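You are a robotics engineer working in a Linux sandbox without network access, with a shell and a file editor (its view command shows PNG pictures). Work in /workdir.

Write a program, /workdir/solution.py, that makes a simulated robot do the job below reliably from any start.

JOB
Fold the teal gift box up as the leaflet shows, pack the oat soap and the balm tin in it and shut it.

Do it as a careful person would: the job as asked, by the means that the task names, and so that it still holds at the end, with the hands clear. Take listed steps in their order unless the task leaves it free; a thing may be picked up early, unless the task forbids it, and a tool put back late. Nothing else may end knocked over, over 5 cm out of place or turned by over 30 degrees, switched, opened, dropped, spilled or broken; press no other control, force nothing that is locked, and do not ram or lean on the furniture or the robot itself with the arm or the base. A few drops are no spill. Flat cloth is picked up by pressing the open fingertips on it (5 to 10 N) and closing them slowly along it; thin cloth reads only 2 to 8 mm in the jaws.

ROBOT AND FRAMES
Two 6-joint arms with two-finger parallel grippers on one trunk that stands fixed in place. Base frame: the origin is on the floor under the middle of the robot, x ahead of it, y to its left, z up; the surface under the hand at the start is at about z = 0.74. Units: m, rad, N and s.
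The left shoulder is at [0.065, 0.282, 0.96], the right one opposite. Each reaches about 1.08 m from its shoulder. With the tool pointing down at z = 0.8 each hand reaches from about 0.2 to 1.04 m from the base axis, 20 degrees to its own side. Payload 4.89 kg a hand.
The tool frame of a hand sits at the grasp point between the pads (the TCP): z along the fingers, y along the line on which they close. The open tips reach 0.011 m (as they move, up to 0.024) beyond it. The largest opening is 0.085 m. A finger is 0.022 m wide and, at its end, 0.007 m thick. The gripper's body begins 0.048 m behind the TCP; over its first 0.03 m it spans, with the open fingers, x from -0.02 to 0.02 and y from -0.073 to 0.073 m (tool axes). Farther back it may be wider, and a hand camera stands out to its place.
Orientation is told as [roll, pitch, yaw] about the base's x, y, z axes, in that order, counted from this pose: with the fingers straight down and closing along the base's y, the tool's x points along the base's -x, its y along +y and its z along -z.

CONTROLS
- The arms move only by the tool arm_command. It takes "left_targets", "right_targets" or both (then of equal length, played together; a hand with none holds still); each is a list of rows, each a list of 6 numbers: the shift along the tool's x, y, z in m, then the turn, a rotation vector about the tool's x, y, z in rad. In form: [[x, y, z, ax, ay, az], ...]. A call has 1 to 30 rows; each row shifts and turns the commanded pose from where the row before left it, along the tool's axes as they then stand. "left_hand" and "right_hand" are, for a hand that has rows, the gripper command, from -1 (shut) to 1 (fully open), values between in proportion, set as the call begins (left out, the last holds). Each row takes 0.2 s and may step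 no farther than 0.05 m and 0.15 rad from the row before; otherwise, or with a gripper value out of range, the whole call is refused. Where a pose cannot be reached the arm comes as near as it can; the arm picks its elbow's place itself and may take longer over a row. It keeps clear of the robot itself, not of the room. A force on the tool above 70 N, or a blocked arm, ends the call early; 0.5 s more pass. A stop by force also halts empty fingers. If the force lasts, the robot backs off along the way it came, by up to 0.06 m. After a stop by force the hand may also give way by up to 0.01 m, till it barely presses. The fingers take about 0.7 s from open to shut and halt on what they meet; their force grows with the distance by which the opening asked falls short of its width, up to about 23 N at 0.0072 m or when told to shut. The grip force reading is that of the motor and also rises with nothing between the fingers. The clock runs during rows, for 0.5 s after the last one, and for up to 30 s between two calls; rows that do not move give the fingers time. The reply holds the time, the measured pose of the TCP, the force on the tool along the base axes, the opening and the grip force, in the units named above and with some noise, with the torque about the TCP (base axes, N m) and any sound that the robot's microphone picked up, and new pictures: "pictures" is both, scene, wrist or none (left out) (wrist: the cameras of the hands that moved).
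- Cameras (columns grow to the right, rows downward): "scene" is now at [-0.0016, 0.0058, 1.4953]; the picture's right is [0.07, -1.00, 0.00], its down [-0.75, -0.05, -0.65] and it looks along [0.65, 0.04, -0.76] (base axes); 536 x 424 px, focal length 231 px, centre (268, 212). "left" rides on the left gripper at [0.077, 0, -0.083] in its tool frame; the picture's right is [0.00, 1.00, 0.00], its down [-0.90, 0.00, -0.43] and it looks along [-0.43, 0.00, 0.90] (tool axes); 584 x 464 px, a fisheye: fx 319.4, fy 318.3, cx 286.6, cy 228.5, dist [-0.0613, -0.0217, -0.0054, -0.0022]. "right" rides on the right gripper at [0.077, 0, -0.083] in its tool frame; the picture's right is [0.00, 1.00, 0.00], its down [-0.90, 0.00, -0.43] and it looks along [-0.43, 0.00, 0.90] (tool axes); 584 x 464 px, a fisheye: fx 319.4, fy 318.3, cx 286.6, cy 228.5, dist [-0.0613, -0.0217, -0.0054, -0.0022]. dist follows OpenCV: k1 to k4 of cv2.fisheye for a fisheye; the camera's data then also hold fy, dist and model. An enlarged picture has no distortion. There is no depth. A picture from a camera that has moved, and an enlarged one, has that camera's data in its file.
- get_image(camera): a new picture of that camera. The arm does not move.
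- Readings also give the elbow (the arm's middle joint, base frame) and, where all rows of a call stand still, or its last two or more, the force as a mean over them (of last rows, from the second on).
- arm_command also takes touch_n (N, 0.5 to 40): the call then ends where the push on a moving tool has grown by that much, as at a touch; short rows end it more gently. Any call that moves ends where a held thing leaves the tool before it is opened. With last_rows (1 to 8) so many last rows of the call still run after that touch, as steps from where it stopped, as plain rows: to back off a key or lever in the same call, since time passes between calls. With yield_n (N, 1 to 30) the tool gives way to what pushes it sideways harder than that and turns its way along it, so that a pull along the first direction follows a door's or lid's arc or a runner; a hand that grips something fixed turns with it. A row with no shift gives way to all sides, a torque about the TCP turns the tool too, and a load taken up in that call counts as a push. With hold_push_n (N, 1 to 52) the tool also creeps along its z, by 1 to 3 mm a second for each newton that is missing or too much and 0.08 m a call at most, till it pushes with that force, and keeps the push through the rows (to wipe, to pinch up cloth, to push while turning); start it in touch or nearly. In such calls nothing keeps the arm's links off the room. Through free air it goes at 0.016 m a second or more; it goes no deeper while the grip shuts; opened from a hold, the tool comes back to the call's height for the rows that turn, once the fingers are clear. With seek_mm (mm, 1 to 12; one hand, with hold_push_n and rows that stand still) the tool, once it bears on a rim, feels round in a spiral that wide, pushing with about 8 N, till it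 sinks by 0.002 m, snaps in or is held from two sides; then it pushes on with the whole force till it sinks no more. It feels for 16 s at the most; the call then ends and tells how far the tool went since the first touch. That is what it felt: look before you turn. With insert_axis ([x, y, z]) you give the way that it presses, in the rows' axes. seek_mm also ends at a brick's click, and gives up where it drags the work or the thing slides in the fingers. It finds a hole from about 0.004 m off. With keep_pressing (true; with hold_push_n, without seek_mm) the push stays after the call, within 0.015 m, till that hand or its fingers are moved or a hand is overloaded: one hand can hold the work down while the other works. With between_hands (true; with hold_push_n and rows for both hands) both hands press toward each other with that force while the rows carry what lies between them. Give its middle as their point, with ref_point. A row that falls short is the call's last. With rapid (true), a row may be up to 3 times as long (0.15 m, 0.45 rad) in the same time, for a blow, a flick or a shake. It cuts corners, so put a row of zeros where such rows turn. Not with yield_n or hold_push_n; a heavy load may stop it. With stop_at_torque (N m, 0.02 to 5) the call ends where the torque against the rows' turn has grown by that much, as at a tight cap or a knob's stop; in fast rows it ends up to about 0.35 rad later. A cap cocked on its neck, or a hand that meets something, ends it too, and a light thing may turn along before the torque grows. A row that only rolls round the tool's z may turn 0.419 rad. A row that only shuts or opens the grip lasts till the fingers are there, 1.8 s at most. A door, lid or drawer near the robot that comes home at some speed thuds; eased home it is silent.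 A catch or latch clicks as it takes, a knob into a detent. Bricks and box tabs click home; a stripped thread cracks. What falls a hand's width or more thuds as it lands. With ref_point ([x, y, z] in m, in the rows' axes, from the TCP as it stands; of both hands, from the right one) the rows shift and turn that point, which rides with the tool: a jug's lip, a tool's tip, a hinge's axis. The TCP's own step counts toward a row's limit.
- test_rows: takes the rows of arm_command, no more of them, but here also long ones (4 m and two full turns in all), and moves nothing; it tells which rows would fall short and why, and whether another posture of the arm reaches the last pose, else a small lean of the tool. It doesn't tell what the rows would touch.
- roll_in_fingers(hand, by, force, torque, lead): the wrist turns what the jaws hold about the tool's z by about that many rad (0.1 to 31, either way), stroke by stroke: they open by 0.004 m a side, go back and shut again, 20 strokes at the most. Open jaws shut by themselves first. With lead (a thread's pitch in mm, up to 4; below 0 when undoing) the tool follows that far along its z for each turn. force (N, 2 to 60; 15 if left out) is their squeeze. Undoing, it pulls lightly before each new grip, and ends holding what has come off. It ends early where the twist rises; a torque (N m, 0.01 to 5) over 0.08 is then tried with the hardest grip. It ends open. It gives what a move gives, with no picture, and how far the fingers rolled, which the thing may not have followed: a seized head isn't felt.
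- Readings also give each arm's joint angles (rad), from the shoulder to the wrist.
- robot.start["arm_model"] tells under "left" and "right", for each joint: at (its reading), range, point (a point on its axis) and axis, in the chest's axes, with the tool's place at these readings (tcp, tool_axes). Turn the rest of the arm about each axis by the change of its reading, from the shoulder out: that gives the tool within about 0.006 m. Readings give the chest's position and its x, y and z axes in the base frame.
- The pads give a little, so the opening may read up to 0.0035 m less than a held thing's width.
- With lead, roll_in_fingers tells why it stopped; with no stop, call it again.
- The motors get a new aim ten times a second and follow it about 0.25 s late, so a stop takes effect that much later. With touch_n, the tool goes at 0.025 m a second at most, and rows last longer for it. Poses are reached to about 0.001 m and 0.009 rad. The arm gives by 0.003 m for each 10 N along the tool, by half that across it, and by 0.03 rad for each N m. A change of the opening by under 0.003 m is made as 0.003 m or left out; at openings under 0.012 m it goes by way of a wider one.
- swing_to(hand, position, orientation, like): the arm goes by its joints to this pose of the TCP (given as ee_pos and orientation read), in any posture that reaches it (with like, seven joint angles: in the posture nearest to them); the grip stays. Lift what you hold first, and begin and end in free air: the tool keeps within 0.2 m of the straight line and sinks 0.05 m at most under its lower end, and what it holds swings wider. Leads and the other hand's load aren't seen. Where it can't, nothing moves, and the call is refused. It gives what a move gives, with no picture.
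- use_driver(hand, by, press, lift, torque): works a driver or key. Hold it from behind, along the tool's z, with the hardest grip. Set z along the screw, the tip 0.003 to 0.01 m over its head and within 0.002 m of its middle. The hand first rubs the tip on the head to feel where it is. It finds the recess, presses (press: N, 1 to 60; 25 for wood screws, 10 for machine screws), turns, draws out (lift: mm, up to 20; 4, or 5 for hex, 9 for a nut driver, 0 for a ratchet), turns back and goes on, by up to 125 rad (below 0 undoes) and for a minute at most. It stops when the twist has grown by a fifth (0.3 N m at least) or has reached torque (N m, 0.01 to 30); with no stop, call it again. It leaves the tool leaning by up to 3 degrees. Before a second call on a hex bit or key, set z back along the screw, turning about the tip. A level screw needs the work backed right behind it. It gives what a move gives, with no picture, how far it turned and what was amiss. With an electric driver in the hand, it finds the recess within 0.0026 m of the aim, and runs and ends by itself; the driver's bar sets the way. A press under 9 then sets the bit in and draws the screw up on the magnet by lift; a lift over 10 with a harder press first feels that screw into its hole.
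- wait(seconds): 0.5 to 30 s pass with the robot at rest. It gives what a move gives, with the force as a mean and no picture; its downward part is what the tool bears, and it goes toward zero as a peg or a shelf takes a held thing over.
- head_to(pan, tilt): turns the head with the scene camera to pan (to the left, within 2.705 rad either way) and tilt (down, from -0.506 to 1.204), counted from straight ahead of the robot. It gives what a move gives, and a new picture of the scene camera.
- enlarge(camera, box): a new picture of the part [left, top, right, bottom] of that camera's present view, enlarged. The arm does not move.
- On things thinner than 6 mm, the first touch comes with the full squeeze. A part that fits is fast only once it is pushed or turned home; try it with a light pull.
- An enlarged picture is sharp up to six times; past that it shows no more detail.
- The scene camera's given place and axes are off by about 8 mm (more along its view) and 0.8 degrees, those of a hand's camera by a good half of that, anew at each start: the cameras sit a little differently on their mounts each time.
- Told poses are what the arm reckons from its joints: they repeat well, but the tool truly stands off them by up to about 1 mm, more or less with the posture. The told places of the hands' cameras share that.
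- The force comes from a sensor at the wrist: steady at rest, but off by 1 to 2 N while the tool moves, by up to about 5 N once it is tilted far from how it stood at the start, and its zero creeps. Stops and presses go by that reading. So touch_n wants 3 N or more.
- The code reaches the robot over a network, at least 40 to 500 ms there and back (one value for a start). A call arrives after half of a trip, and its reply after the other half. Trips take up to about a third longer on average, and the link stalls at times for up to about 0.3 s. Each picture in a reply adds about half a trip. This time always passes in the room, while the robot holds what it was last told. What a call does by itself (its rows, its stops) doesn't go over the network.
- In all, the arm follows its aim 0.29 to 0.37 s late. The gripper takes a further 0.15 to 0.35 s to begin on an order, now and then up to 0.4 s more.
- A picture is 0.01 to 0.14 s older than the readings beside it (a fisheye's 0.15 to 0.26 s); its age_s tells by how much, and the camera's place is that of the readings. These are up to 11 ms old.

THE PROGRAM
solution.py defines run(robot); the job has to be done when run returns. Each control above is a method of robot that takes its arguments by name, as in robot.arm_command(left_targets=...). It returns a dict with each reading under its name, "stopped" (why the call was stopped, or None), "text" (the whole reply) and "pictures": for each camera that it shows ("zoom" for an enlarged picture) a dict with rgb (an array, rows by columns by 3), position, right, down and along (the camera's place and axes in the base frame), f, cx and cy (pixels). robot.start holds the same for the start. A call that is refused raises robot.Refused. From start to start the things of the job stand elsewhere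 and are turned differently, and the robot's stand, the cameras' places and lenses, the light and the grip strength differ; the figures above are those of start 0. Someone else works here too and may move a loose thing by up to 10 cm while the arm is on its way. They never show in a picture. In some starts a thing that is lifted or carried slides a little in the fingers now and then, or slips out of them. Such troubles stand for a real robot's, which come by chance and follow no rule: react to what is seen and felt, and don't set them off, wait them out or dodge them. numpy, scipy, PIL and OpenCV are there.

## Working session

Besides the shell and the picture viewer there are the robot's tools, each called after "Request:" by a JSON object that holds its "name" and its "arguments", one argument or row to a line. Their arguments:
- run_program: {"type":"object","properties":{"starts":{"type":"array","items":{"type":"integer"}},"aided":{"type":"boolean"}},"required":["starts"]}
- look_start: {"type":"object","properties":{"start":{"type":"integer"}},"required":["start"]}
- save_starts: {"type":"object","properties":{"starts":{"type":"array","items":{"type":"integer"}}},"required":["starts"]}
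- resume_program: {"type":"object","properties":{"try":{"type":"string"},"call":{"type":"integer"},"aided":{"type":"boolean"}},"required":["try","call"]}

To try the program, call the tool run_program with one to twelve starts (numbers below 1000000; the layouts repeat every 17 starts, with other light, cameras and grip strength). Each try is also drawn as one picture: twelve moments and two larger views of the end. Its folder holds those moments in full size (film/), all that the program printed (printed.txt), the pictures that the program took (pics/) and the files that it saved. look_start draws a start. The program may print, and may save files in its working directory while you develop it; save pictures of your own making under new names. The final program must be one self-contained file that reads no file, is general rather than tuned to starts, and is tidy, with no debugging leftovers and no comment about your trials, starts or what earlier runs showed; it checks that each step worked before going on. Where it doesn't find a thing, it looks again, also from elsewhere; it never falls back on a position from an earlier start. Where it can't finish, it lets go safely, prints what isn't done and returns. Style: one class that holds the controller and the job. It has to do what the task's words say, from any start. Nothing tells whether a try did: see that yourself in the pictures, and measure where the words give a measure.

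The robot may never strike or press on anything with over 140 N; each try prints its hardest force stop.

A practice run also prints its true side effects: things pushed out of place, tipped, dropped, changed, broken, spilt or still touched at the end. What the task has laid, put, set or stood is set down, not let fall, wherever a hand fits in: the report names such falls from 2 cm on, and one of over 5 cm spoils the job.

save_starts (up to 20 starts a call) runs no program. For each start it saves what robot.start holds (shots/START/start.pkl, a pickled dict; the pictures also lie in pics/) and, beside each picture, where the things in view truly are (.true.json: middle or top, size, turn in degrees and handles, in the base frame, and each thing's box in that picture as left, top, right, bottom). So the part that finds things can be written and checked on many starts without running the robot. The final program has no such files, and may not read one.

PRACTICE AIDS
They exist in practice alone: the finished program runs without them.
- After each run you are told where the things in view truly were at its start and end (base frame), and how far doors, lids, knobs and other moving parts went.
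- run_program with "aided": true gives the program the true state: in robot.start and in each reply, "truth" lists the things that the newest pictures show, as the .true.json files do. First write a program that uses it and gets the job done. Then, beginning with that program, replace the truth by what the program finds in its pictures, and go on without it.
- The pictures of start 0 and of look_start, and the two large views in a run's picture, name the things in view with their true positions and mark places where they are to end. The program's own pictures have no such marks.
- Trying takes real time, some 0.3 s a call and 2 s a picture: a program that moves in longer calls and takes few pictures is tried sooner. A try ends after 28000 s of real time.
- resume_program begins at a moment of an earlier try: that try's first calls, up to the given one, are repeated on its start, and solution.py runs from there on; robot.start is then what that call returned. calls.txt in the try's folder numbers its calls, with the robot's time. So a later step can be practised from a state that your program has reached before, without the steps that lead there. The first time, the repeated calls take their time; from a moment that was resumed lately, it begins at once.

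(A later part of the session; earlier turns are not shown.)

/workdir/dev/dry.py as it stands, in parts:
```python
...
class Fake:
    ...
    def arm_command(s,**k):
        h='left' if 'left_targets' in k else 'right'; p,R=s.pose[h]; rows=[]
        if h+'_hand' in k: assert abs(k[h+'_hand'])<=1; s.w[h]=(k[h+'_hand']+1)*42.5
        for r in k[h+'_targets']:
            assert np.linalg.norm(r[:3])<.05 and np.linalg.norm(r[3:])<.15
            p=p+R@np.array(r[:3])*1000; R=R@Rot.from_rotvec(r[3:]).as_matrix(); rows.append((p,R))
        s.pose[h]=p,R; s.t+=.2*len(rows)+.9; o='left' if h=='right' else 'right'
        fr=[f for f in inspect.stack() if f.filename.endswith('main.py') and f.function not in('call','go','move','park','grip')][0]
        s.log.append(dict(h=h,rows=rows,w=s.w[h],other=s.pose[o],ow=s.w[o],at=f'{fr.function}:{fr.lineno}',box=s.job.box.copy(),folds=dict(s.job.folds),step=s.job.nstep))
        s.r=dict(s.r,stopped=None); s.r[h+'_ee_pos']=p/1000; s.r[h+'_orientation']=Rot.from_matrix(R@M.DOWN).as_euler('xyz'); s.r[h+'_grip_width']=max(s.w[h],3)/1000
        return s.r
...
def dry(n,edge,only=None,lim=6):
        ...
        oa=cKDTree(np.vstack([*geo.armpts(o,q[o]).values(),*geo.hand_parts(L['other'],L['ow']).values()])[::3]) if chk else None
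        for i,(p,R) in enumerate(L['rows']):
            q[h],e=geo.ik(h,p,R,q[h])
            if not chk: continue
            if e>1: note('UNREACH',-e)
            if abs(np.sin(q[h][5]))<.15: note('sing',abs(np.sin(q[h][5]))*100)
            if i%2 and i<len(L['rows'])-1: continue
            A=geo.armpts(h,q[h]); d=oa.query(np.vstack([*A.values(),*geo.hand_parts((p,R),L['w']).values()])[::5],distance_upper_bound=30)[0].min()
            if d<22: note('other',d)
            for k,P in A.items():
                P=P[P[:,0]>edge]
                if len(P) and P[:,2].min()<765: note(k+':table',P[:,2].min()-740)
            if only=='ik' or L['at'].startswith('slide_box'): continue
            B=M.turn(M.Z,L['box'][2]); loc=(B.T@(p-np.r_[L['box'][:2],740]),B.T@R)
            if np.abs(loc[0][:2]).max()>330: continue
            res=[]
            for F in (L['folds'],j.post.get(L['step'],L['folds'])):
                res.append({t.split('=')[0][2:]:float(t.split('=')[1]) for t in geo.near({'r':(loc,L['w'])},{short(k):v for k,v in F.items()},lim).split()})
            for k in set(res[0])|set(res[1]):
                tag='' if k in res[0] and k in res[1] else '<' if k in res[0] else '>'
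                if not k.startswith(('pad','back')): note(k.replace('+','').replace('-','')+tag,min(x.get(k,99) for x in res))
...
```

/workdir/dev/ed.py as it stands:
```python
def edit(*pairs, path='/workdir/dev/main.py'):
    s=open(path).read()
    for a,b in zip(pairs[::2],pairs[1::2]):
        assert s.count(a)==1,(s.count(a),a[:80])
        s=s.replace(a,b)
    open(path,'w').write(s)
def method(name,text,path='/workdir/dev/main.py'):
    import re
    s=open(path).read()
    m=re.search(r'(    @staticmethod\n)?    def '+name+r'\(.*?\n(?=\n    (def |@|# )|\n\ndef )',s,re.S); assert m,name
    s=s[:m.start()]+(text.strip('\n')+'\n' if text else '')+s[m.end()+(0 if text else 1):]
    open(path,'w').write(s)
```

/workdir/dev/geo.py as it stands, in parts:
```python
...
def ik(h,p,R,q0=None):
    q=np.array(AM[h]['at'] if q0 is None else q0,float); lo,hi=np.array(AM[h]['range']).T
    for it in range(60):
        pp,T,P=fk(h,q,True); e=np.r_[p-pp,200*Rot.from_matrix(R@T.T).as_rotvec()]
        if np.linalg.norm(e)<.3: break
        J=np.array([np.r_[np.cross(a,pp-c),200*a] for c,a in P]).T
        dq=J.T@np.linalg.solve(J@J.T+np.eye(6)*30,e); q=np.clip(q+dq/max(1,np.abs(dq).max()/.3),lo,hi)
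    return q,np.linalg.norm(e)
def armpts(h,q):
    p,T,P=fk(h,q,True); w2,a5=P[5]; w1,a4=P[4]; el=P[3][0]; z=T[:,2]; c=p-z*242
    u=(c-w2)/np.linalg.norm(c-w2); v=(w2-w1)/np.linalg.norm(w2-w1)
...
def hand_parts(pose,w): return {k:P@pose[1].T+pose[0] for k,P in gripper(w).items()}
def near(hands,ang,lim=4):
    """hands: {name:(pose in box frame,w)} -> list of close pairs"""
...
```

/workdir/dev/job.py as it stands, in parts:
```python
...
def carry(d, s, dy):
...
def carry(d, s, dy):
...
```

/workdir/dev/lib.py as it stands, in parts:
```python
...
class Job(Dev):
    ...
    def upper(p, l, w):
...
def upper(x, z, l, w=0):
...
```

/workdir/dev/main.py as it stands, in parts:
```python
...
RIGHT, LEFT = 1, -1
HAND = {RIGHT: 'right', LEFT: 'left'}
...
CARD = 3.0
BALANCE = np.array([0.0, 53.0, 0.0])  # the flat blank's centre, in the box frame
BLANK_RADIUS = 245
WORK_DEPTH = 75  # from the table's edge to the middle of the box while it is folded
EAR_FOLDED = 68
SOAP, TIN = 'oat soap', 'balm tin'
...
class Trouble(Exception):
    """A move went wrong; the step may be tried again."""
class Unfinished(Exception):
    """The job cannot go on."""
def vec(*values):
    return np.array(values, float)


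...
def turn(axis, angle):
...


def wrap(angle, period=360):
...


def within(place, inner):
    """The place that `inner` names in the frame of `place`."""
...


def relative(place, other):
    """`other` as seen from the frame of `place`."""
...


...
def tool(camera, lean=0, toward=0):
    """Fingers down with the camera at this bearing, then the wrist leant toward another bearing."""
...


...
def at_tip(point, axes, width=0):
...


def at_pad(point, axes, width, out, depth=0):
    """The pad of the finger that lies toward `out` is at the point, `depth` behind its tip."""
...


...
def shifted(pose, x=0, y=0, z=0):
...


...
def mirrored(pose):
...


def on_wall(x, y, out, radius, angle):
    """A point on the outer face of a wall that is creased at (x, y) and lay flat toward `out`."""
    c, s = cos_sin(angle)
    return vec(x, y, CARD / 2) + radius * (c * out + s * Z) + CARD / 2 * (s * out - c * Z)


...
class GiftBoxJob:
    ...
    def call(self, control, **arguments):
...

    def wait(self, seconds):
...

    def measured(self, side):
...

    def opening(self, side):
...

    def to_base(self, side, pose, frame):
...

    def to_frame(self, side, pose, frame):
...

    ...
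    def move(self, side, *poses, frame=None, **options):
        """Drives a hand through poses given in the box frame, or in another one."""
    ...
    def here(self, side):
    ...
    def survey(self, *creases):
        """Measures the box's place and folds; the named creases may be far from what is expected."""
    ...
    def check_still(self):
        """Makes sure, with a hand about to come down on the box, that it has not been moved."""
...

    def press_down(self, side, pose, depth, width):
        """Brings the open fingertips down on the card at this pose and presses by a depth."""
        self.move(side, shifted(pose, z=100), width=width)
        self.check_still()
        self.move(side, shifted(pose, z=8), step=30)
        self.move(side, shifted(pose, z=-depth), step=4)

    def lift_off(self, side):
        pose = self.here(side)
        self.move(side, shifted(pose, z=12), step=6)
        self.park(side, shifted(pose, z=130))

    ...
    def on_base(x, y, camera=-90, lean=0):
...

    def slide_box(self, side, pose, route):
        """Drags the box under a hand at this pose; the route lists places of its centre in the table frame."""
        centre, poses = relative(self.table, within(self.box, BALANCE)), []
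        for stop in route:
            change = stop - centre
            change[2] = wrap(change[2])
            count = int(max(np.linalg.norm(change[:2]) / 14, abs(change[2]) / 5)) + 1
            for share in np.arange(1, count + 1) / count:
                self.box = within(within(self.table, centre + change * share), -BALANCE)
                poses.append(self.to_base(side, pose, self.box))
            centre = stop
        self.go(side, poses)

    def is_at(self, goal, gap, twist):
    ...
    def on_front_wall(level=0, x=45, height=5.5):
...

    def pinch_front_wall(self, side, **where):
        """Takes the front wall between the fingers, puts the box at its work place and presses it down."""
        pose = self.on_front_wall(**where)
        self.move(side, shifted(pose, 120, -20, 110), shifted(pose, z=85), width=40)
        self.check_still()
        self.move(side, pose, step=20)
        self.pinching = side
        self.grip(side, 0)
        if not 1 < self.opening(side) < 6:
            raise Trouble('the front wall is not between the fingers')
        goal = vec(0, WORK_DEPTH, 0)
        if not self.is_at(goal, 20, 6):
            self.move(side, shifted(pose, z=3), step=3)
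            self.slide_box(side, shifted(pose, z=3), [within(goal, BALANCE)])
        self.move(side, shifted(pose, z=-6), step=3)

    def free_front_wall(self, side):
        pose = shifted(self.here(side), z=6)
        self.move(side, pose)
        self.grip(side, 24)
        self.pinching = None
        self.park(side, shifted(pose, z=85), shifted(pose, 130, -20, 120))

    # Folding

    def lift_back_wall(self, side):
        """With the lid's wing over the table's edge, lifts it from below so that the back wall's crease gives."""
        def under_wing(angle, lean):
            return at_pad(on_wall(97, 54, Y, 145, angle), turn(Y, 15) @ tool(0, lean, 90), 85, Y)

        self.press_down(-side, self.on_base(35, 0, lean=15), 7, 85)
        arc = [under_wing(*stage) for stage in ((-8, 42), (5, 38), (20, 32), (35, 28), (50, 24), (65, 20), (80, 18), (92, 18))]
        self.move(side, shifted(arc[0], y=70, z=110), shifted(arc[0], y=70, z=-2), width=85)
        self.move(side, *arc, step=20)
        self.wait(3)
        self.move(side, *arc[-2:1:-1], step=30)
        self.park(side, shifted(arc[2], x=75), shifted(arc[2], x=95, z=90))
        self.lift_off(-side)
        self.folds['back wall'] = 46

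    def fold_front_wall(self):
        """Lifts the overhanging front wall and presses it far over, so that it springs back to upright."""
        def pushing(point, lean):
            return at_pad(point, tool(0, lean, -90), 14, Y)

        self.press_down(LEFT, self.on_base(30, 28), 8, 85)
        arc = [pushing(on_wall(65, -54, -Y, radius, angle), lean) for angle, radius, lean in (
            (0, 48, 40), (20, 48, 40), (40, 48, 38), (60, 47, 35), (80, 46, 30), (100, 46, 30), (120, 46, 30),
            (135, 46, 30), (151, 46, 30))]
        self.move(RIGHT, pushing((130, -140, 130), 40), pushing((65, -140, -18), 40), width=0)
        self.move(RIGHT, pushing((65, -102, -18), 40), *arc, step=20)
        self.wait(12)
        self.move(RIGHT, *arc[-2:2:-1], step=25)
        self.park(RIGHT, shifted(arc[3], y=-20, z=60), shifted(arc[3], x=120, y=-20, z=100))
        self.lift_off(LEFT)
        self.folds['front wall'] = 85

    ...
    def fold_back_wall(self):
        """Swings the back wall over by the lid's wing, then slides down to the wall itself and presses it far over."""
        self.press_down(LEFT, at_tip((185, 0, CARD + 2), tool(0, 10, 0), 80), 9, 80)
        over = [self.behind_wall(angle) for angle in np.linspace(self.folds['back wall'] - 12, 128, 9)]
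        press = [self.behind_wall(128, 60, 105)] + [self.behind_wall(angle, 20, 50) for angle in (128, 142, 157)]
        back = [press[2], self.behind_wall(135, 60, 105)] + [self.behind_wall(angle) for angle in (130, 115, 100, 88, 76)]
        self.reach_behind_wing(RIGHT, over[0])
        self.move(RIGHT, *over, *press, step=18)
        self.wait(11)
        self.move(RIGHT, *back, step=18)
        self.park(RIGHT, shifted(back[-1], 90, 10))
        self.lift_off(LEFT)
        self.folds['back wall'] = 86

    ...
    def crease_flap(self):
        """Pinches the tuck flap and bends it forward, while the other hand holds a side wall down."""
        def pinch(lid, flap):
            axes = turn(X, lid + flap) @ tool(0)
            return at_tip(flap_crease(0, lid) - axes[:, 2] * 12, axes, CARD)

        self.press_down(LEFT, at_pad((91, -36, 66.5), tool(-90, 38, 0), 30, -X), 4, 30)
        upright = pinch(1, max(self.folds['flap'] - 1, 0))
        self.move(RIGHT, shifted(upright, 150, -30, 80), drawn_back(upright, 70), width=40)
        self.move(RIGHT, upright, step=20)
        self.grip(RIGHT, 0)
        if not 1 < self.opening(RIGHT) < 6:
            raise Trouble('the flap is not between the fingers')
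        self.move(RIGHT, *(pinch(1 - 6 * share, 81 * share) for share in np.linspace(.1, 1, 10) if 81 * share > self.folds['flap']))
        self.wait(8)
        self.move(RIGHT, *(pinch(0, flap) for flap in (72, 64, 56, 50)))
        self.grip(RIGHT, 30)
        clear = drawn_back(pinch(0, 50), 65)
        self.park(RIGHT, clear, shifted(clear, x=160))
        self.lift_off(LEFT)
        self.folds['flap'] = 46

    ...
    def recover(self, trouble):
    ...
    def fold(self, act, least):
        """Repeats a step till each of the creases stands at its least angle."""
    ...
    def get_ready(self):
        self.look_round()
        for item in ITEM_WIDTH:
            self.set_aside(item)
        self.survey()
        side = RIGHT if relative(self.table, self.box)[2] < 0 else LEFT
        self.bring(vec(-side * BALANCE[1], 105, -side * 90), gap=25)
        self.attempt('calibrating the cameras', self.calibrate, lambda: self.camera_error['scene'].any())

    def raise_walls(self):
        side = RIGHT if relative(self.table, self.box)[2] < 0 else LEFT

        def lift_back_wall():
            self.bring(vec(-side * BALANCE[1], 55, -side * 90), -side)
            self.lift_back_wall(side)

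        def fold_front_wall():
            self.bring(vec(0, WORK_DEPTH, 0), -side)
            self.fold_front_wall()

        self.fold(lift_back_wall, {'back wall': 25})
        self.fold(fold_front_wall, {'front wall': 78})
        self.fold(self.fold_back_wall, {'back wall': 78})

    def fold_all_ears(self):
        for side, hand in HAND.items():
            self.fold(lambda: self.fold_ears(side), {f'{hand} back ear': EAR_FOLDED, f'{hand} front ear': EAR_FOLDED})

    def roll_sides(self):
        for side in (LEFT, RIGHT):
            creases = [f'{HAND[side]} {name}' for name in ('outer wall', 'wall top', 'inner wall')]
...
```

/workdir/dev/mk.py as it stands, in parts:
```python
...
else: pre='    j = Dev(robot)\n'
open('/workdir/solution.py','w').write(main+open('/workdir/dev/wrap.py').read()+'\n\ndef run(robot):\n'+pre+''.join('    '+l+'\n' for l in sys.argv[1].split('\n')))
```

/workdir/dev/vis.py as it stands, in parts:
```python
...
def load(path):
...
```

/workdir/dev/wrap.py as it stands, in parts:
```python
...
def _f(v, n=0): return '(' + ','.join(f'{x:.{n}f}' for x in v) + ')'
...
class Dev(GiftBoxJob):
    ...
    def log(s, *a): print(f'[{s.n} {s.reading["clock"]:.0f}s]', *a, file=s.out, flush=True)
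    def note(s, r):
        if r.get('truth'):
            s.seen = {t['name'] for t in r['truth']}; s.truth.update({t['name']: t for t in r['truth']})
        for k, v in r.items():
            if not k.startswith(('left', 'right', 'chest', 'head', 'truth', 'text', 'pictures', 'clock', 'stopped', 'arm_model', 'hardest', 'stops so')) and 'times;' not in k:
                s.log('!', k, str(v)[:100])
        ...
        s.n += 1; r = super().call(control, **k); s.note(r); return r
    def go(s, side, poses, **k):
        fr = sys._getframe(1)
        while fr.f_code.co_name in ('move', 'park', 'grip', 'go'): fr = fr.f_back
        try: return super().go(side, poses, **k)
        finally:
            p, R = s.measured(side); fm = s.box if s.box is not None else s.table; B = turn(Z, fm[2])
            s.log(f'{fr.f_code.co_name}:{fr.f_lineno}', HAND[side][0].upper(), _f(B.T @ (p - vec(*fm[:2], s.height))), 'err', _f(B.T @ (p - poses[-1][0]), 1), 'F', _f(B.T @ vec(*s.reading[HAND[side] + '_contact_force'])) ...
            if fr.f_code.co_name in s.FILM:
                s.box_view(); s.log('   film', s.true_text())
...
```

```bash
cd /workdir/dev; cp main.py main_c5.py; cat > p1.py <<'EOF'
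from ed import *
edit('''def on_wall(x, y, out''','''def stations_along(poses, step, spin):
    """The poses, with as many between them as keep each step and turn within the limits."""
    stations = poses[:1]
    for (point, axes), (goal, goal_axes) in zip(poses, poses[1:]):
        twist = Rotation.from_matrix(axes.T @ goal_axes).as_rotvec()
        count = int(max(np.linalg.norm(goal - point) / step, np.degrees(np.linalg.norm(twist)) / spin) - 1e-6) + 1
        stations += [(point + (goal - point) * share, axes @ Rotation.from_rotvec(twist * share).as_matrix())
                     for share in np.arange(1, count + 1) / count]
    return stations


def rows_along(stations):
    return [np.r_[axes.T @ (goal - point) / 1000, Rotation.from_matrix(axes.T @ goal_axes).as_rotvec()].tolist()
            for (point, axes), (goal, goal_axes) in zip(stations, stations[1:])]


def on_wall(x, y, out''',
"WORK_DEPTH = 75  # from the table's edge to the middle of the box while it is folded\n",
'''PRESS_SPOTS = [(side * x, y, 0) for side in HAND for x, y in ((50, -25), (125, 0), (185, 0), (45, 160), (30, 240))]
WORK_PLACE = np.array([0.0, 75.0, 0.0])  # of the box while it is folded, in the table frame
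ARM_BASE, ARM_REACH = (60, -420), 880
''',
'''        goal = vec(0, WORK_DEPTH, 0)
        if not self.is_at(goal, 20, 6):
            self.move(side, shifted(pose, z=3), step=3)
            self.slide_box(side, shifted(pose, z=3), [within(goal, BALANCE)])
        self.move(side, shifted(pose, z=-6), step=3)
''','''        if not self.is_at(goal, 12, 3):
            self.move(side, shifted(pose, z=3), step=3)
            places = self.places_toward(goal)
            self.go(side, [self.to_base(side, shifted(pose, z=3), place) for place in places])
            self.box = places[-1]
        self.move(side, shifted(pose, z=-press), step=3)
''',
'''    def pinch_front_wall(self, side, **where):
        """Takes the front wall between the fingers, puts the box at its work place and presses it down."""
        pose = self.on_front_wall(**where)
        self.move(side, shifted(pose, 120, -20, 110), shifted(pose, z=85), width=40)
''','''    def pinch_front_wall(self, side, goal=WORK_PLACE, press=6, **where):
        """Takes the front wall between the fingers, carries the box to its place and presses it down."""
        pose = self.on_front_wall(**where)
        self.move(side, shifted(pose, 70, -25, 175), shifted(pose, z=85), width=40)
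''',
'''        pose = shifted(self.here(side), z=6)
        self.move(side, pose)
''','''        pose = self.to_frame(side, self.measured(side), self.box)
        self.move(side, pose)
''',
"shifted(pose, z=85), shifted(pose, 130, -20, 120))","shifted(pose, z=85), shifted(pose, 70, -25, 175))",
"self.press_down(-side, self.on_base(35, 0, lean=15), 7, 85)","self.press_down({-side: at_tip((15, 12, CARD + 2), tool(180, 15, -90))}, 7)",
"self.press_down(LEFT, at_tip((185, 0, CARD + 2), tool(0, 10, 0), 80), 9, 80)","self.press_down({LEFT: at_tip((185, 0, CARD + 2), tool(0, 10, 0), 80)}, 9, 80)",
"self.press_down(LEFT, at_pad((91, -36, 66.5), tool(-90, 38, 0), 30, -X), 4, 30)","self.press_down({LEFT: at_pad((91, -36, 66.5), tool(-90, 38, 0), 30, -X)}, 4, 30)",
"self.bring(vec(-side * BALANCE[1], 105, -side * 90), gap=25)","self.bring(vec(-side * BALANCE[1], 110, -side * 90), 35, 10)",
)
method('go','''
    def drive(self, paths, width=None, step=40, spin=7.5, **options):
        """Drives hands through base-frame poses, listed by side; returns whether a touch ended the move."""
        self.parked -= set(paths)
        stations = {side: stations_along([self.aim[side], *poses], step, spin) for side, poses in paths.items()}
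        count = max(map(len, stations.values()))
        for first in range(0, count - 1, 30):
            for side, path in stations.items():
                stretch = (path + path[-1:] * (count - len(path)))[first:first + 31]
                self.aim[side] = stretch[-1]
                options[f'{HAND[side]}_targets'] = rows_along(stretch)
                if width is not None:
                    options[f'{HAND[side]}_hand'] = width / 42.5 - 1
            stopped = self.call('arm_command', **options)['stopped']
            if stopped or any(np.linalg.norm(self.measured(side)[0] - self.aim[side][0]) > 16 for side in paths):
                self.aim.update({side: self.measured(side) for side in paths})
                if stopped and 'touch_n' in options:
                    return True
                raise Trouble(f'a hand fell short: {stopped or "out of reach"}')
        return False

    def go(self, side, poses, **options):
        return self.drive({side: poses}, **options)
''')
method('park','''
    def rest(self, side):
        """A hand's pose beside the work, out of the scene camera's way."""
        return self.to_base(side, (vec(310, 30, 200), tool(-60)), self.table)

    def park(self, side, *by_way_of):
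        if side not in self.parked:
            self.go(side, [self.to_base(side, pose, self.box) for pose in by_way_of] + [self.rest(side)])
            self.parked.add(side)
''')
method('press_down','''
    def press_down(self, poses, depth, width=0):
        """Brings fingertips down on the card at these poses, listed by side, and presses by a depth."""
        def at_height(height):
            return {side: [shifted(self.to_base(side, pose, self.box), z=height)] for side, pose in poses.items()}

        self.drive(at_height(100), width=width)
        self.check_still()
        self.drive(at_height(8), step=30)
        self.drive(at_height(-depth), step=4)
''')
method('lift_off','''
    def lift_off(self, *sides):
        self.drive({side: [shifted(self.aim[side], z=12)] for side in sides}, step=6)
        self.drive({side: [shifted(self.aim[side], z=130), self.rest(side)] for side in sides})
        self.parked.update(sides)
''')
method('on_base','')
method('slide_box','''
    def places_toward(self, goal, share=1.0):
        """Close-set places by which the box goes this share of the way to a goal in the table frame."""
        centre = within(self.box, BALANCE)
        change = within(within(self.table, goal), BALANCE) - centre
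        change = vec(*change[:2], wrap(change[2])) * share
        count = int(max(np.linalg.norm(change[:2]) / 9, abs(change[2]) / 3)) + 1
        return [within(centre + change * part, -BALANCE) for part in np.linspace(0, 1, count + 1)]
''')
method('drag','''
    def press_tracks(self, places):
        """For each hand the track of a spot on the blank, the two as far apart as table and reach allow."""
        tracks = {side: [] for side in HAND}
        for spot in PRESS_SPOTS:
            track = np.array([within(place, vec(*spot))[:2] for place in places])
            for side in HAND:
                if (min(relative(self.table, vec(*point, 0))[1] for point in track) > 30
                        and np.linalg.norm(track - vec(*ARM_BASE) * (1, side), axis=1).max() < ARM_REACH):
                    tracks[side].append(track)
        pairs = [(min(left[:, 1] - right[:, 1]), {LEFT: left, RIGHT: right})
                 for left in tracks[LEFT] for right in tracks[RIGHT]]
        return max(pairs, key=lambda pair: pair[0], default=(0, None))

    def drag(self, goal):
        """One stroke of both hands that slides the flat blank toward a goal; it turns only where it has room."""
        x, depth, yaw = relative(self.table, within(self.box, BALANCE))
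        if depth > 140:
            goal = within(vec(x, 110, yaw), -BALANCE)
        for share in (1.15, .9, .7, .5, .3, .15):
            places = self.places_toward(goal, share)
            spread, tracks = self.press_tracks(places)
            if spread > 150 and len(places) < 24:
                break
        else:
            raise Unfinished('the blank is out of reach')
        axes = turn(Z, self.table[2]) @ tool(-90, 15, -90)
        paths = {side: [at_tip((*point, self.height + CARD + 3), axes) for point in track]
                 for side, track in tracks.items()}
        self.press_down({side: self.to_frame(side, path[0], self.box) for side, path in paths.items()}, 6)
        self.drive({side: [shifted(pose, z=-6) for pose in path[1:]] for side, path in paths.items()})
        self.box = places[int(.85 * (len(places) - 1))]
        self.lift_off(*HAND)
''')
method('bring','''
    def bring(self, goal, gap, twist):
        if not self.is_at(goal, gap, twist):
            self.attempt('moving the blank', lambda: self.drag(goal), lambda: self.is_at(goal, gap, twist), tries=10)
''')
method('fold_front_wall','''
    def fold_front_wall(self, side):
        """Lifts the front wall where it overhangs and presses it far over, so that it springs back to upright."""
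        def pushing(point, lean):
            return at_pad(point, tool(180, lean, -90), 14, Y)

        self.press_down({-side: at_tip((-25, 28, CARD + 2), tool(0, 15, 90))}, 8)
        arc = [pushing(on_wall(x, -54, -Y, radius, angle), lean) for angle, x, radius, lean in (
            (0, -76, 48, 40), (20, -76, 48, 40), (40, -70, 48, 38), (60, -58, 47, 35), (80, -46, 46, 30),
            (100, -34, 46, 30), (120, -25, 46, 30), (135, -25, 46, 30), (151, -25, 46, 30))]
        self.move(side, pushing((-80, -145, 110), 40), pushing((-80, -145, -18), 40), width=0)
        self.move(side, pushing((-76, -102, -18), 40), *arc, step=20)
        self.wait(12)
        self.move(side, *arc[-2:2:-1], step=25)
        self.park(side, shifted(arc[3], y=-40, z=80))
        self.lift_off(-side)
        self.folds['front wall'] = 85
''')
method('attempt','''
    def attempt(self, what, act, done, *creases, tries=4):
        """Repeats a step till the pictures show that it is done; the named creases are measured afresh."""
        for _ in range(tries):
            try:
                act()
            except Trouble as trouble:
                self.recover(trouble)
            self.survey(*creases)
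            if done():
                return
        raise Unfinished(f'{what} failed')
''')
method('raise_walls','''
    def raise_walls(self):
        side = RIGHT if relative(self.table, self.box)[2] < 0 else LEFT
        overhanging = vec(-side * BALANCE[1], 46, -side * 90)

        def fold_front_wall():
            self.bring(overhanging, 12, 3)
            self.fold_front_wall(-side)

        def lift_back_wall():
            self.carry(side, overhanging)
            self.lift_back_wall(side)

        def fold_back_wall():
            self.carry(side, WORK_PLACE)
            self.fold_back_wall()

        self.fold(fold_front_wall, {'front wall': 78})
        self.fold(lift_back_wall, {'back wall': 25})
        self.fold(fold_back_wall, {'back wall': 78})
''')
edit('''    # Folding
''','''    def carry(self, side, goal):
        def act():
            self.pinch_front_wall(side, goal, press=0)
            self.free_front_wall(side)

        if not self.is_at(goal, 16, 4):
            self.attempt('moving the box', act, lambda: self.is_at(goal, 16, 4))

    # Folding
''')
edit('''    def go(s, side, poses, **k):
        fr = sys._getframe(1)
        while fr.f_code.co_name in ('move', 'park', 'grip', 'go'): fr = fr.f_back
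        try: return super().go(side, poses, **k)
        finally:
            p, R = s.measured(side); fm = s.box if s.box is not None else s.table; B = turn(Z, fm[2])
            s.log(f'{fr.f_code.co_name}:{fr.f_lineno}', HAND[side][0].upper(), _f(B.T @ (p - vec(*fm[:2], s.height))), 'err', _f(B.T @ (p - poses[-1][0]), 1), 'F', _f(B.T @ vec(*s.reading[HAND[side] + '_contact_force'])), f'w{s.opening(side):.1f}', str(s.reading['stopped'] or '')[:90])
''','''    def drive(s, paths, **k):
        fr = sys._getframe(1)
        while fr.f_code.co_name in ('move', 'park', 'grip', 'go'): fr = fr.f_back
        try: return super().drive(paths, **k)
        finally:
            for side, poses in paths.items():
                p, R = s.measured(side); fm = s.box if s.box is not None else s.table; B = turn(Z, fm[2])
                s.log(f'{fr.f_code.co_name}:{fr.f_lineno}', HAND[side][0].upper(), _f(B.T @ (p - vec(*fm[:2], s.height))), 'err', _f(B.T @ (p - poses[-1][0]), 1), 'F', _f(B.T @ vec(*s.reading[HAND[side] + '_contact_force'])), f'w{s.opening(side):.1f}', str(s.reading['stopped'] or '')[:90])
''',"'hardest', 'stops so'","'hardest', 'stops so', 'taken'",path='/workdir/dev/wrap.py')
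edit('''        h='left' if 'left_targets' in k else 'right'; p,R=s.pose[h]; rows=[]
''','''        if 'left_targets' in k and 'right_targets' in k:
            assert len(k['left_targets'])==len(k['right_targets']); t=s.t
            s.arm_command(**{a:b for a,b in k.items() if a.startswith('left')}); s.t=t; s.log[-1]['both']=1
            s.arm_command(**{a:b for a,b in k.items() if a.startswith('right')}); s.log[-1]['both']=1; return s.r
        h='left' if 'left_targets' in k else 'right'; p,R=s.pose[h]; rows=[]
''',"('call','go',","('call','drive','go',","if d<22: note","if d<22 and (not L.get('both') or h=='right' and i==len(L['rows'])-1): note","L['at'].startswith('slide_box')","L['at'].startswith('drag')",path='/workdir/dev/dry.py')
EOF
python3 p1.py; time python3 dry.py 4 620; python3 dry.py 16 430
```

```text
The box is folded, packed and shut.
calls 233 time 624
fold_front_wall:834 R coup:table=-6 knuck:table=-7
fold_front_wall:835 R coup:FW>=2 coup:table=-6 knuck:FW>=-1 knuck:table=-7
fold_front_wall:837 R knuck:FW>=-1
press_down:715 R coup:FW=-1
lift_back_wall:817 L coup:table=-12 knuck:table=-13
lift_back_wall:818 L block:TF>=-1 coup:LLW>=-1 coup:table=-12 knuck:LLW>=-1 knuck:table=-12 other=5
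lift_back_wall:820 L block:TF>=-1 other=20
lift_off:718 R coup:FW=1
pinch_front_wall:783 L knuck:FW=-1
pinch_front_wall:787 L knuck:FW=-1
pinch_front_wall:789 L body:lid=-1 cam:LLW=-1 cam:TF=-1 cam:lid=-1 coup:BW=1 coup:FW=-1 coup:LFE=-1 coup:LLW=-1 coup:lid=-1 knuck:BW=-1 knuck:FW=-1 knuck:LFE=-1 knuck:LLW=1 knuck:lid=-1
pinch_front_wall:789 L body:LLW=5 body:TF=1 body:lid=-1 cam:TF=-1 cam:lid=5 coup:BW=4 coup:LLW=-1 coup:lid=-1 knuck:BW=-1 knuck:lid=-1
pinch_front_wall:791 L knuck:FW=-1
free_front_wall:795 L knuck:FW=-1
free_front_wall:796 L knuck:FW=5
fold_back_wall:859 R block:TF>=-1 block:lid>=-1 body:RLW>=0 body:TF>=-1 body:lid>=-1 cam:RLW>=-1 cam:TF>=-1 cam:lid>=-1 coup:BW>=2 coup:RLW<=3 coup:RLW>=-1 coup:TF>=-1 coup:lid>=-1 knuck:BW>=4 knuck:RLW<=4 knuck:lid>=-1
fold_back_wall:861 R block:TF>=-1 block:lid>=-1 body:RLW>=4 body:TF>=-1 body:lid>=-1 cam:RLW>=-1 cam:TF>=2 cam:lid>=2 coup:BW>=3 coup:RLW>=0 coup:TF>=-0 coup:lid>=-1 knuck:BW>=4 knuck:lid>=-1
pinch_front_wall:783 L knuck:FW=-1
pinch_front_wall:791 L body:FW=0 knuck:FW=-1
swing_in:885 R coup:RBE>=3 coup:RFE>=-1 knuck:RBE<=6 knuck:RBE>=-0 knuck:RFE>=-1
swing_in:887 R coup:RFE>=-1 knuck:RBE>=-0 knuck:RFE>=-1
free_front_wall:795 L body:FW=0 knuck:FW=-1
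free_front_wall:796 L body:FW=0 knuck:FW=5
pinch_front_wall:783 R knuck:FW=-1
pinch_front_wall:791 R body:FW=1 knuck:FW=-1
swing_in:885 L coup:LBE>=2 coup:LFE>=-1 knuck:LBE>=-1 knuck:LFE>=-1
swing_in:887 L body:LFE>=6 coup:LBE>=6 coup:LFE>=-1 knuck:LBE>=-1 knuck:LFE>=-1
free_front_wall:795 R body:FW=2 knuck:FW=-1
free_front_wall:796 R body:FW=2
pinch_front_wall:783 R knuck:FW=-1
pinch_front_wall:791 R body:FW=1 knuck:FW=-1
roll_side:944 R body:FW=3 knuck:FW=-1
roll_side:946 R body:FW=1 knuck:FW=-1
roll_side:951 L knuck:LBE=1 knuck:LFE=0 knuck:LIW>=2 knuck:LOW>=-1 knuck:LWT>=-1
roll_side:952 L knuck:LBE=-1 knuck:LFE=-1 knuck:LIW>=1 knuck:LOW>=-1 knuck:LWT>=-1
roll_side:953 L coup:LOW>=5 knuck:LBE=-1 knuck:LFE=-1 knuck:LIW>=-1 knuck:LOW>=-1 knuck:LWT>=-1
free_front_wall:795 R body:FW=2 knuck:FW=-1
free_front_wall:796 R body:FW=2
pinch_front_wall:781 L body:LIW=6
pinch_front_wall:783 L body:LIW=6 knuck:FW=-1
pinch_front_wall:791 L body:FW=0 body:LIW=3 body:LWT=4 knuck:FW=-1
roll_side:944 L body:FW=3 body:LIW=2 body:LWT=3 coup:LIW=5 knuck:FW=-1 knuck:LIW=2 knuck:LWT=3
roll_side:946 L body:FW=0 body:LIW=3 body:LWT=4 knuck:FW=-1 knuck:LIW=4 knuck:LWT=5
roll_side:951 R knuck:RBE=1 knuck:RFE=0 knuck:RIW>=2 knuck:ROW>=-1 knuck:RWT>=-1
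roll_side:952 R knuck:RBE=-1 knuck:RFE=-1 knuck:RIW>=0 knuck:ROW>=-1 knuck:RWT>=-1
roll_side:953 R coup:ROW>=5 knuck:RBE=-1 knuck:RFE=-1 knuck:RIW>=-1 knuck:ROW>=-1 knuck:RWT>=-1
free_front_wall:795 L body:FW=0 body:LIW=3 body:LWT=4 knuck:FW=-1
free_front_wall:796 L body:FW=0 body:LIW=3 body:LWT=4 knuck:FW=5
pack:993 L coup:LIW=4 coup:LWT=4 knuck:LIW=4 knuck:LWT=4
pack:993 R coup:RIW=3 coup:RWT=4 knuck:RIW=2 knuck:RWT=4
pinch_front_wall:783 L knuck:FW=-1
pinch_front_wall:791 L knuck:FW=-1
swing_in:885 R coup:RLW>=1 knuck:RLW<=3 knuck:RLW>=-1 other=16
swing_in:887 R coup:RLW>=5 knuck:RLW>=-1
free_front_wall:795 L knuck:FW=-1
pinch_front_wall:783 R knuck:FW=0
pinch_front_wall:791 R knuck:FW=-1
swing_in:885 L coup:LLW<=6 coup:LLW>=0 knuck:LLW<=3 knuck:LLW>=-1 other=17
swing_in:887 L coup:LLW>=5 knuck:LLW>=-1
free_front_wall:795 R knuck:FW=-1
crease_flap:1015 R knuck:TF<=2
crease_flap:1016 R coup:TF<=5 knuck:TF<=-1
crease_flap:1019 R coup:TF<=4 knuck:TF<=2 knuck:TF>=1
crease_flap:1021 R knuck:TF>=5
crease_flap:1022 R knuck:TF>=5
shut_lid:1054 L knuck:BW=4 knuck:lid=3 knuck:lid<=6
shut_lid:1060 R body:TF<=-1 coup:TF<=-1 knuck:TF<=-1
shut_lid:1061 R body:TF<=-0 coup:TF<=4
lift_off:718 R body:TF<=2
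lift_off:719 R body:TF<=5 coup:TF<=-1
The box is folded, packed and shut.
calls 245 time 643
fold_front_wall:834 R coup:table=-6 knuck:table=-7
fold_front_wall:835 R coup:FW>=2 coup:table=-6 knuck:FW>=-1 knuck:table=-7
fold_front_wall:837 R knuck:FW>=-1
press_down:715 R coup:FW=-1
lift_back_wall:817 L coup:table=-12 knuck:table=-13
lift_back_wall:818 L block:TF>=-1 coup:LLW>=-1 coup:table=-12 knuck:LLW>=-1 knuck:table=-12 other=17
lift_back_wall:820 L block:TF>=-1
lift_off:718 R coup:FW=1
pinch_front_wall:783 L knuck:FW=-1
pinch_front_wall:787 L knuck:FW=-1
pinch_front_wall:789 L body:TF=6 body:lid=-1 cam:LLW=-1 cam:TF=-1 cam:lid=-1 coup:BW=2 coup:FW=-1 coup:LFE=-1 coup:LLW=-1 coup:lid=-1 knuck:BW=-1 knuck:FW=-1 knuck:LBE=5 knuck:LFE=-1 knuck:LLW=5 knuck:lid=-1
pinch_front_wall:789 L body:LLW=3 body:TF=1 body:lid=-1 cam:TF=-1 coup:BW=6 coup:LLW=-1 coup:lid=-1 knuck:BW=1 knuck:lid=-1
pinch_front_wall:791 L knuck:FW=-1
free_front_wall:795 L knuck:FW=-1
fold_back_wall:859 R block:TF>=-1 block:lid>=-1 body:RLW>=0 body:TF>=-1 body:lid>=-1 cam:RLW>=-1 cam:TF>=-1 cam:lid>=-1 coup:BW>=2 coup:RLW<=3 coup:RLW>=-1 coup:TF>=-1 coup:lid>=-1 knuck:BW>=4 knuck:RLW<=4 knuck:lid>=-1
fold_back_wall:861 R block:TF>=-1 block:lid>=-1 body:RLW>=4 body:TF>=-1 body:lid>=-1 cam:RLW>=-1 cam:TF>=2 cam:lid>=2 coup:BW>=3 coup:RLW>=0 coup:TF>=0 coup:lid>=-1 knuck:BW>=4 knuck:lid>=-1
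pinch_front_wall:783 L knuck:FW=-1
pinch_front_wall:791 L body:FW=0 knuck:FW=-1
swing_in:885 R coup:RBE>=3 coup:RFE>=-1 knuck:RBE<=6 knuck:RBE>=-0 knuck:RFE>=-1
swing_in:887 R coup:RFE>=-1 knuck:RBE>=-0 knuck:RFE>=-1
free_front_wall:795 L body:FW=0 knuck:FW=-1
free_front_wall:796 L body:FW=0 knuck:FW=5
pinch_front_wall:783 R knuck:FW=-1
pinch_front_wall:791 R body:FW=1 knuck:FW=-1
swing_in:885 L coup:LBE>=2 coup:LFE>=-1 knuck:LBE>=-1 knuck:LFE>=-1
swing_in:887 L body:LFE>=6 coup:LBE>=6 coup:LFE>=-1 knuck:LBE>=-1 knuck:LFE>=-1
free_front_wall:795 R body:FW=2 knuck:FW=-1
free_front_wall:796 R body:FW=2
pinch_front_wall:783 R knuck:FW=-1
pinch_front_wall:791 R body:FW=1 knuck:FW=-1
roll_side:944 R body:FW=3 knuck:FW=-1
roll_side:946 R body:FW=1 knuck:FW=-1
roll_side:951 L knuck:LBE=1 knuck:LFE=0 knuck:LIW>=2 knuck:LOW>=-1 knuck:LWT>=-1
roll_side:952 L knuck:LBE=-1 knuck:LFE=-1 knuck:LIW>=1 knuck:LOW>=-1 knuck:LWT>=-1
roll_side:953 L coup:LOW>=5 knuck:LBE=-1 knuck:LFE=-1 knuck:LIW>=-1 knuck:LOW>=-1 knuck:LWT>=-1
free_front_wall:795 R body:FW=2 knuck:FW=-1
free_front_wall:796 R body:FW=2
pinch_front_wall:781 L body:LIW=6
pinch_front_wall:783 L body:LIW=6 knuck:FW=-1
pinch_front_wall:791 L body:FW=0 body:LIW=3 body:LWT=4 knuck:FW=-1 knuck:LIW=6
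roll_side:944 L body:FW=3 body:LIW=2 body:LWT=3 coup:LIW=5 knuck:FW=-1 knuck:LIW=2 knuck:LWT=3
roll_side:946 L body:FW=0 body:LIW=3 body:LWT=4 knuck:FW=-1 knuck:LIW=4 knuck:LWT=5
roll_side:951 R knuck:RBE=1 knuck:RFE=-0 knuck:RIW>=2 knuck:ROW>=-1 knuck:RWT>=-1
roll_side:952 R knuck:RBE=-1 knuck:RFE=-1 knuck:RIW>=0 knuck:ROW>=-1 knuck:RWT>=-1
roll_side:953 R coup:ROW>=5 knuck:RBE=-1 knuck:RFE=-1 knuck:RIW>=-1 knuck:ROW>=-1 knuck:RWT>=-1
free_front_wall:795 L body:FW=0 body:LIW=3 body:LWT=4 knuck:FW=-1 knuck:LIW=6
free_front_wall:796 L body:FW=0 body:LIW=3 body:LWT=4 knuck:FW=5 knuck:LIW=6
pack:993 L coup:LIW=4 coup:LWT=4 knuck:LIW=4 knuck:LWT=4
pack:993 R coup:RIW=3 coup:RWT=4 knuck:RIW=3 knuck:RWT=4
pinch_front_wall:783 L knuck:FW=-1
pinch_front_wall:791 L knuck:FW=-1
swing_in:885 R coup:RLW>=1 knuck:RLW<=3 knuck:RLW>=-1 other=16
swing_in:887 R coup:RLW>=5 knuck:RLW>=-1
free_front_wall:795 L knuck:FW=-1
pinch_front_wall:783 R knuck:FW=0
pinch_front_wall:791 R knuck:FW=-1
swing_in:885 L coup:LLW<=6 coup:LLW>=0 knuck:LLW<=3 knuck:LLW>=-1 other=17
swing_in:887 L coup:LLW>=5 knuck:LLW>=-1
free_front_wall:795 R knuck:FW=-1
crease_flap:1015 R knuck:TF<=2
crease_flap:1016 R coup:TF<=5 knuck:TF<=-1
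crease_flap:1019 R coup:TF<=4 knuck:TF<=2 knuck:TF>=1
crease_flap:1021 R knuck:TF>=5
crease_flap:1022 R knuck:TF>=5
shut_lid:1054 L knuck:BW=4 knuck:lid=3 knuck:lid<=6
shut_lid:1060 R body:TF<=-1 coup:TF<=-1 knuck:TF<=-1
shut_lid:1061 R body:TF<=-0 coup:TF<=4
lift_off:718 R body:TF<=2
lift_off:719 R body:TF<=5 coup:TF<=-1
real	0m19.202s
user	0m18.904s
sys	0m0.172s
```

```bash
cd /workdir/dev; python3 - <<'EOF'
from ed import *
edit("at_tip((15, 12, CARD + 2), tool(180, 15, -90))","at_tip((40, 15, CARD + 2), tool(-90, 12, -90))")
EOF
python3 dry.py 4 620 | head -9;  python3 dry.py 16 430 ik; python3 dry.py 9 560 ik; python3 mk.py "j.TRUST=True
j.run()"
```

```text
The box is folded, packed and shut.
calls 233 time 624
fold_front_wall:834 R coup:table=-6 knuck:table=-7
fold_front_wall:835 R coup:FW>=2 coup:table=-6 knuck:FW>=-1 knuck:table=-7
fold_front_wall:837 R knuck:FW>=-1
lift_back_wall:817 L coup:table=-12 knuck:table=-13
lift_back_wall:818 L block:TF>=-1 coup:LLW>=-1 coup:table=-12 knuck:LLW>=-1 knuck:table=-12 other=2
lift_back_wall:820 L block:TF>=-1 other=13
pinch_front_wall:783 L knuck:FW=-1
The box is folded, packed and shut.
calls 245 time 644
lift_back_wall:818 L other=12
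swing_in:885 R other=16
swing_in:885 L other=17
The box is folded, packed and shut.
calls 236 time 623
lift_back_wall:818 R other=7
lift_back_wall:820 R other=18
swing_in:885 R other=16
swing_in:885 L other=18
```

```bash
cd /workdir/dev; cat > t5.py <<'EOF'
import geo, main as M, numpy as np
from main import *
from scipy.spatial import cKDTree
import pickle
st=pickle.load(open('/workdir/shots/4/start.pkl','rb'))
def tb(side,pose,frame):
    p,a=pose if side==1 else mirrored(pose); y=turn(Z,frame[2]); return vec(*frame[:2],740)+y@p,y@a
def under_wing(angle, lean): return at_pad(on_wall(97, 54, Y, 145, angle), turn(Y, 15) @ tool(0, lean, 90), 85, Y)
for name,hp in dict(a=at_tip((40,15,5),tool(-90,12,-90)),b=at_tip((40,15,5),tool(-90,25,-90)),c=at_tip((40,15,5),tool(-90,25,-45)),d=at_tip((60,20,5),tool(-60,25,-60)),e=at_tip((15,25,5),tool(-120,28,-90)),f=at_tip((50,25,5),tool(-90,30,-80))).items():
  out=[]
  for edge in (430,530,630):
    box=within(vec(edge,0,-90),vec(-53,46,-90)); P={}
    for side,h,pose in((1,'right',under_wing(92,18)),(-1,'left',hp)):
        p,R=tb(side,pose,box); q=np.array(st[h+'_joint angles'])
        q,e=geo.ik(h,p,R,q); q,e=geo.ik(h,p,R,q); P[h]={**geo.armpts(h,q),**geo.hand_parts((p,R),85 if side==1 else 0)}
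    best=min((cKDTree(a).query(b[::2],distance_upper_bound=90)[0].min(),i,k) for i,a in P['left'].items() for k,b in P['right'].items())
    out.append(f'{best[0]:.0f} {best[1]}-{best[2]} e{e:.0f}')
  print(name,out,geo.near({'r':(hp,0)},{'FW':88},12))
EOF
python3 t5.py
```

```text
a ['15 w2-coup+ e0', '9 w2-coup+ e0', '4 w2-coup+ e0'] r.pad+:table=3 r.pad+:base=-0 r.back+:table=10 r.back+:base=7 r.pad-:table=3 r.pad-:base=-0 r.back-:table=10 r.back-:base=7
b ['50 w2-coup+ e0', '44 w2-coup+ e0', '40 w2-coup+ e0'] r.pad+:table=0 r.pad+:base=-1 r.back+:table=8 r.back+:base=5 r.pad-:table=0 r.pad-:base=-1 r.back-:table=8 r.back-:base=5
c ['77 w2-coup+ e0', '75 w2-coup+ e0', '73 w2-coup+ e0'] r.pad+:table=2 r.pad+:base=-1 r.back+:table=11 r.back+:base=8 r.pad-:table=-0 r.pad-:base=-1 r.back-:table=5 r.back-:base=2
d ['74 w2-coup+ e0', '71 w2-coup+ e0', '69 w2-coup+ e0'] r.pad+:table=0 r.pad+:base=-1 r.back+:table=8 r.back+:base=5 r.coup+:FW=10 r.pad-:table=0 r.pad-:base=-1 r.back-:table=8 r.back-:base=5
e ['47 w2-coup+ e0', '42 w2-coup+ e0', '38 w2-coup+ e0'] r.pad+:table=1 r.pad+:base=-1 r.back+:table=10 r.back+:base=7 r.pad-:table=-1 r.pad-:base=-1 r.back-:table=5 r.back-:base=2 r.coup-:FW=-0 r.body:FW=10
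f ['62 w2-coup+ e0', '56 w2-coup+ e0', '52 w2-coup+ e0'] r.pad+:table=-0 r.pad+:base=-1 r.back+:table=8 r.back+:base=5 r.pad-:table=-1 r.pad-:base=-1 r.back-:table=6 r.back-:base=3
```

```bash
cd /workdir/dev; python3 - <<'EOF'
from ed import *
edit("at_tip((40, 15, CARD + 2), tool(-90, 12, -90))","at_tip((30, 18, CARD + 4), tool(-90, 22, -50))")
EOF
python3 mk.py "j.TRUST=True
j.run()"
```

```text
(no output)
```

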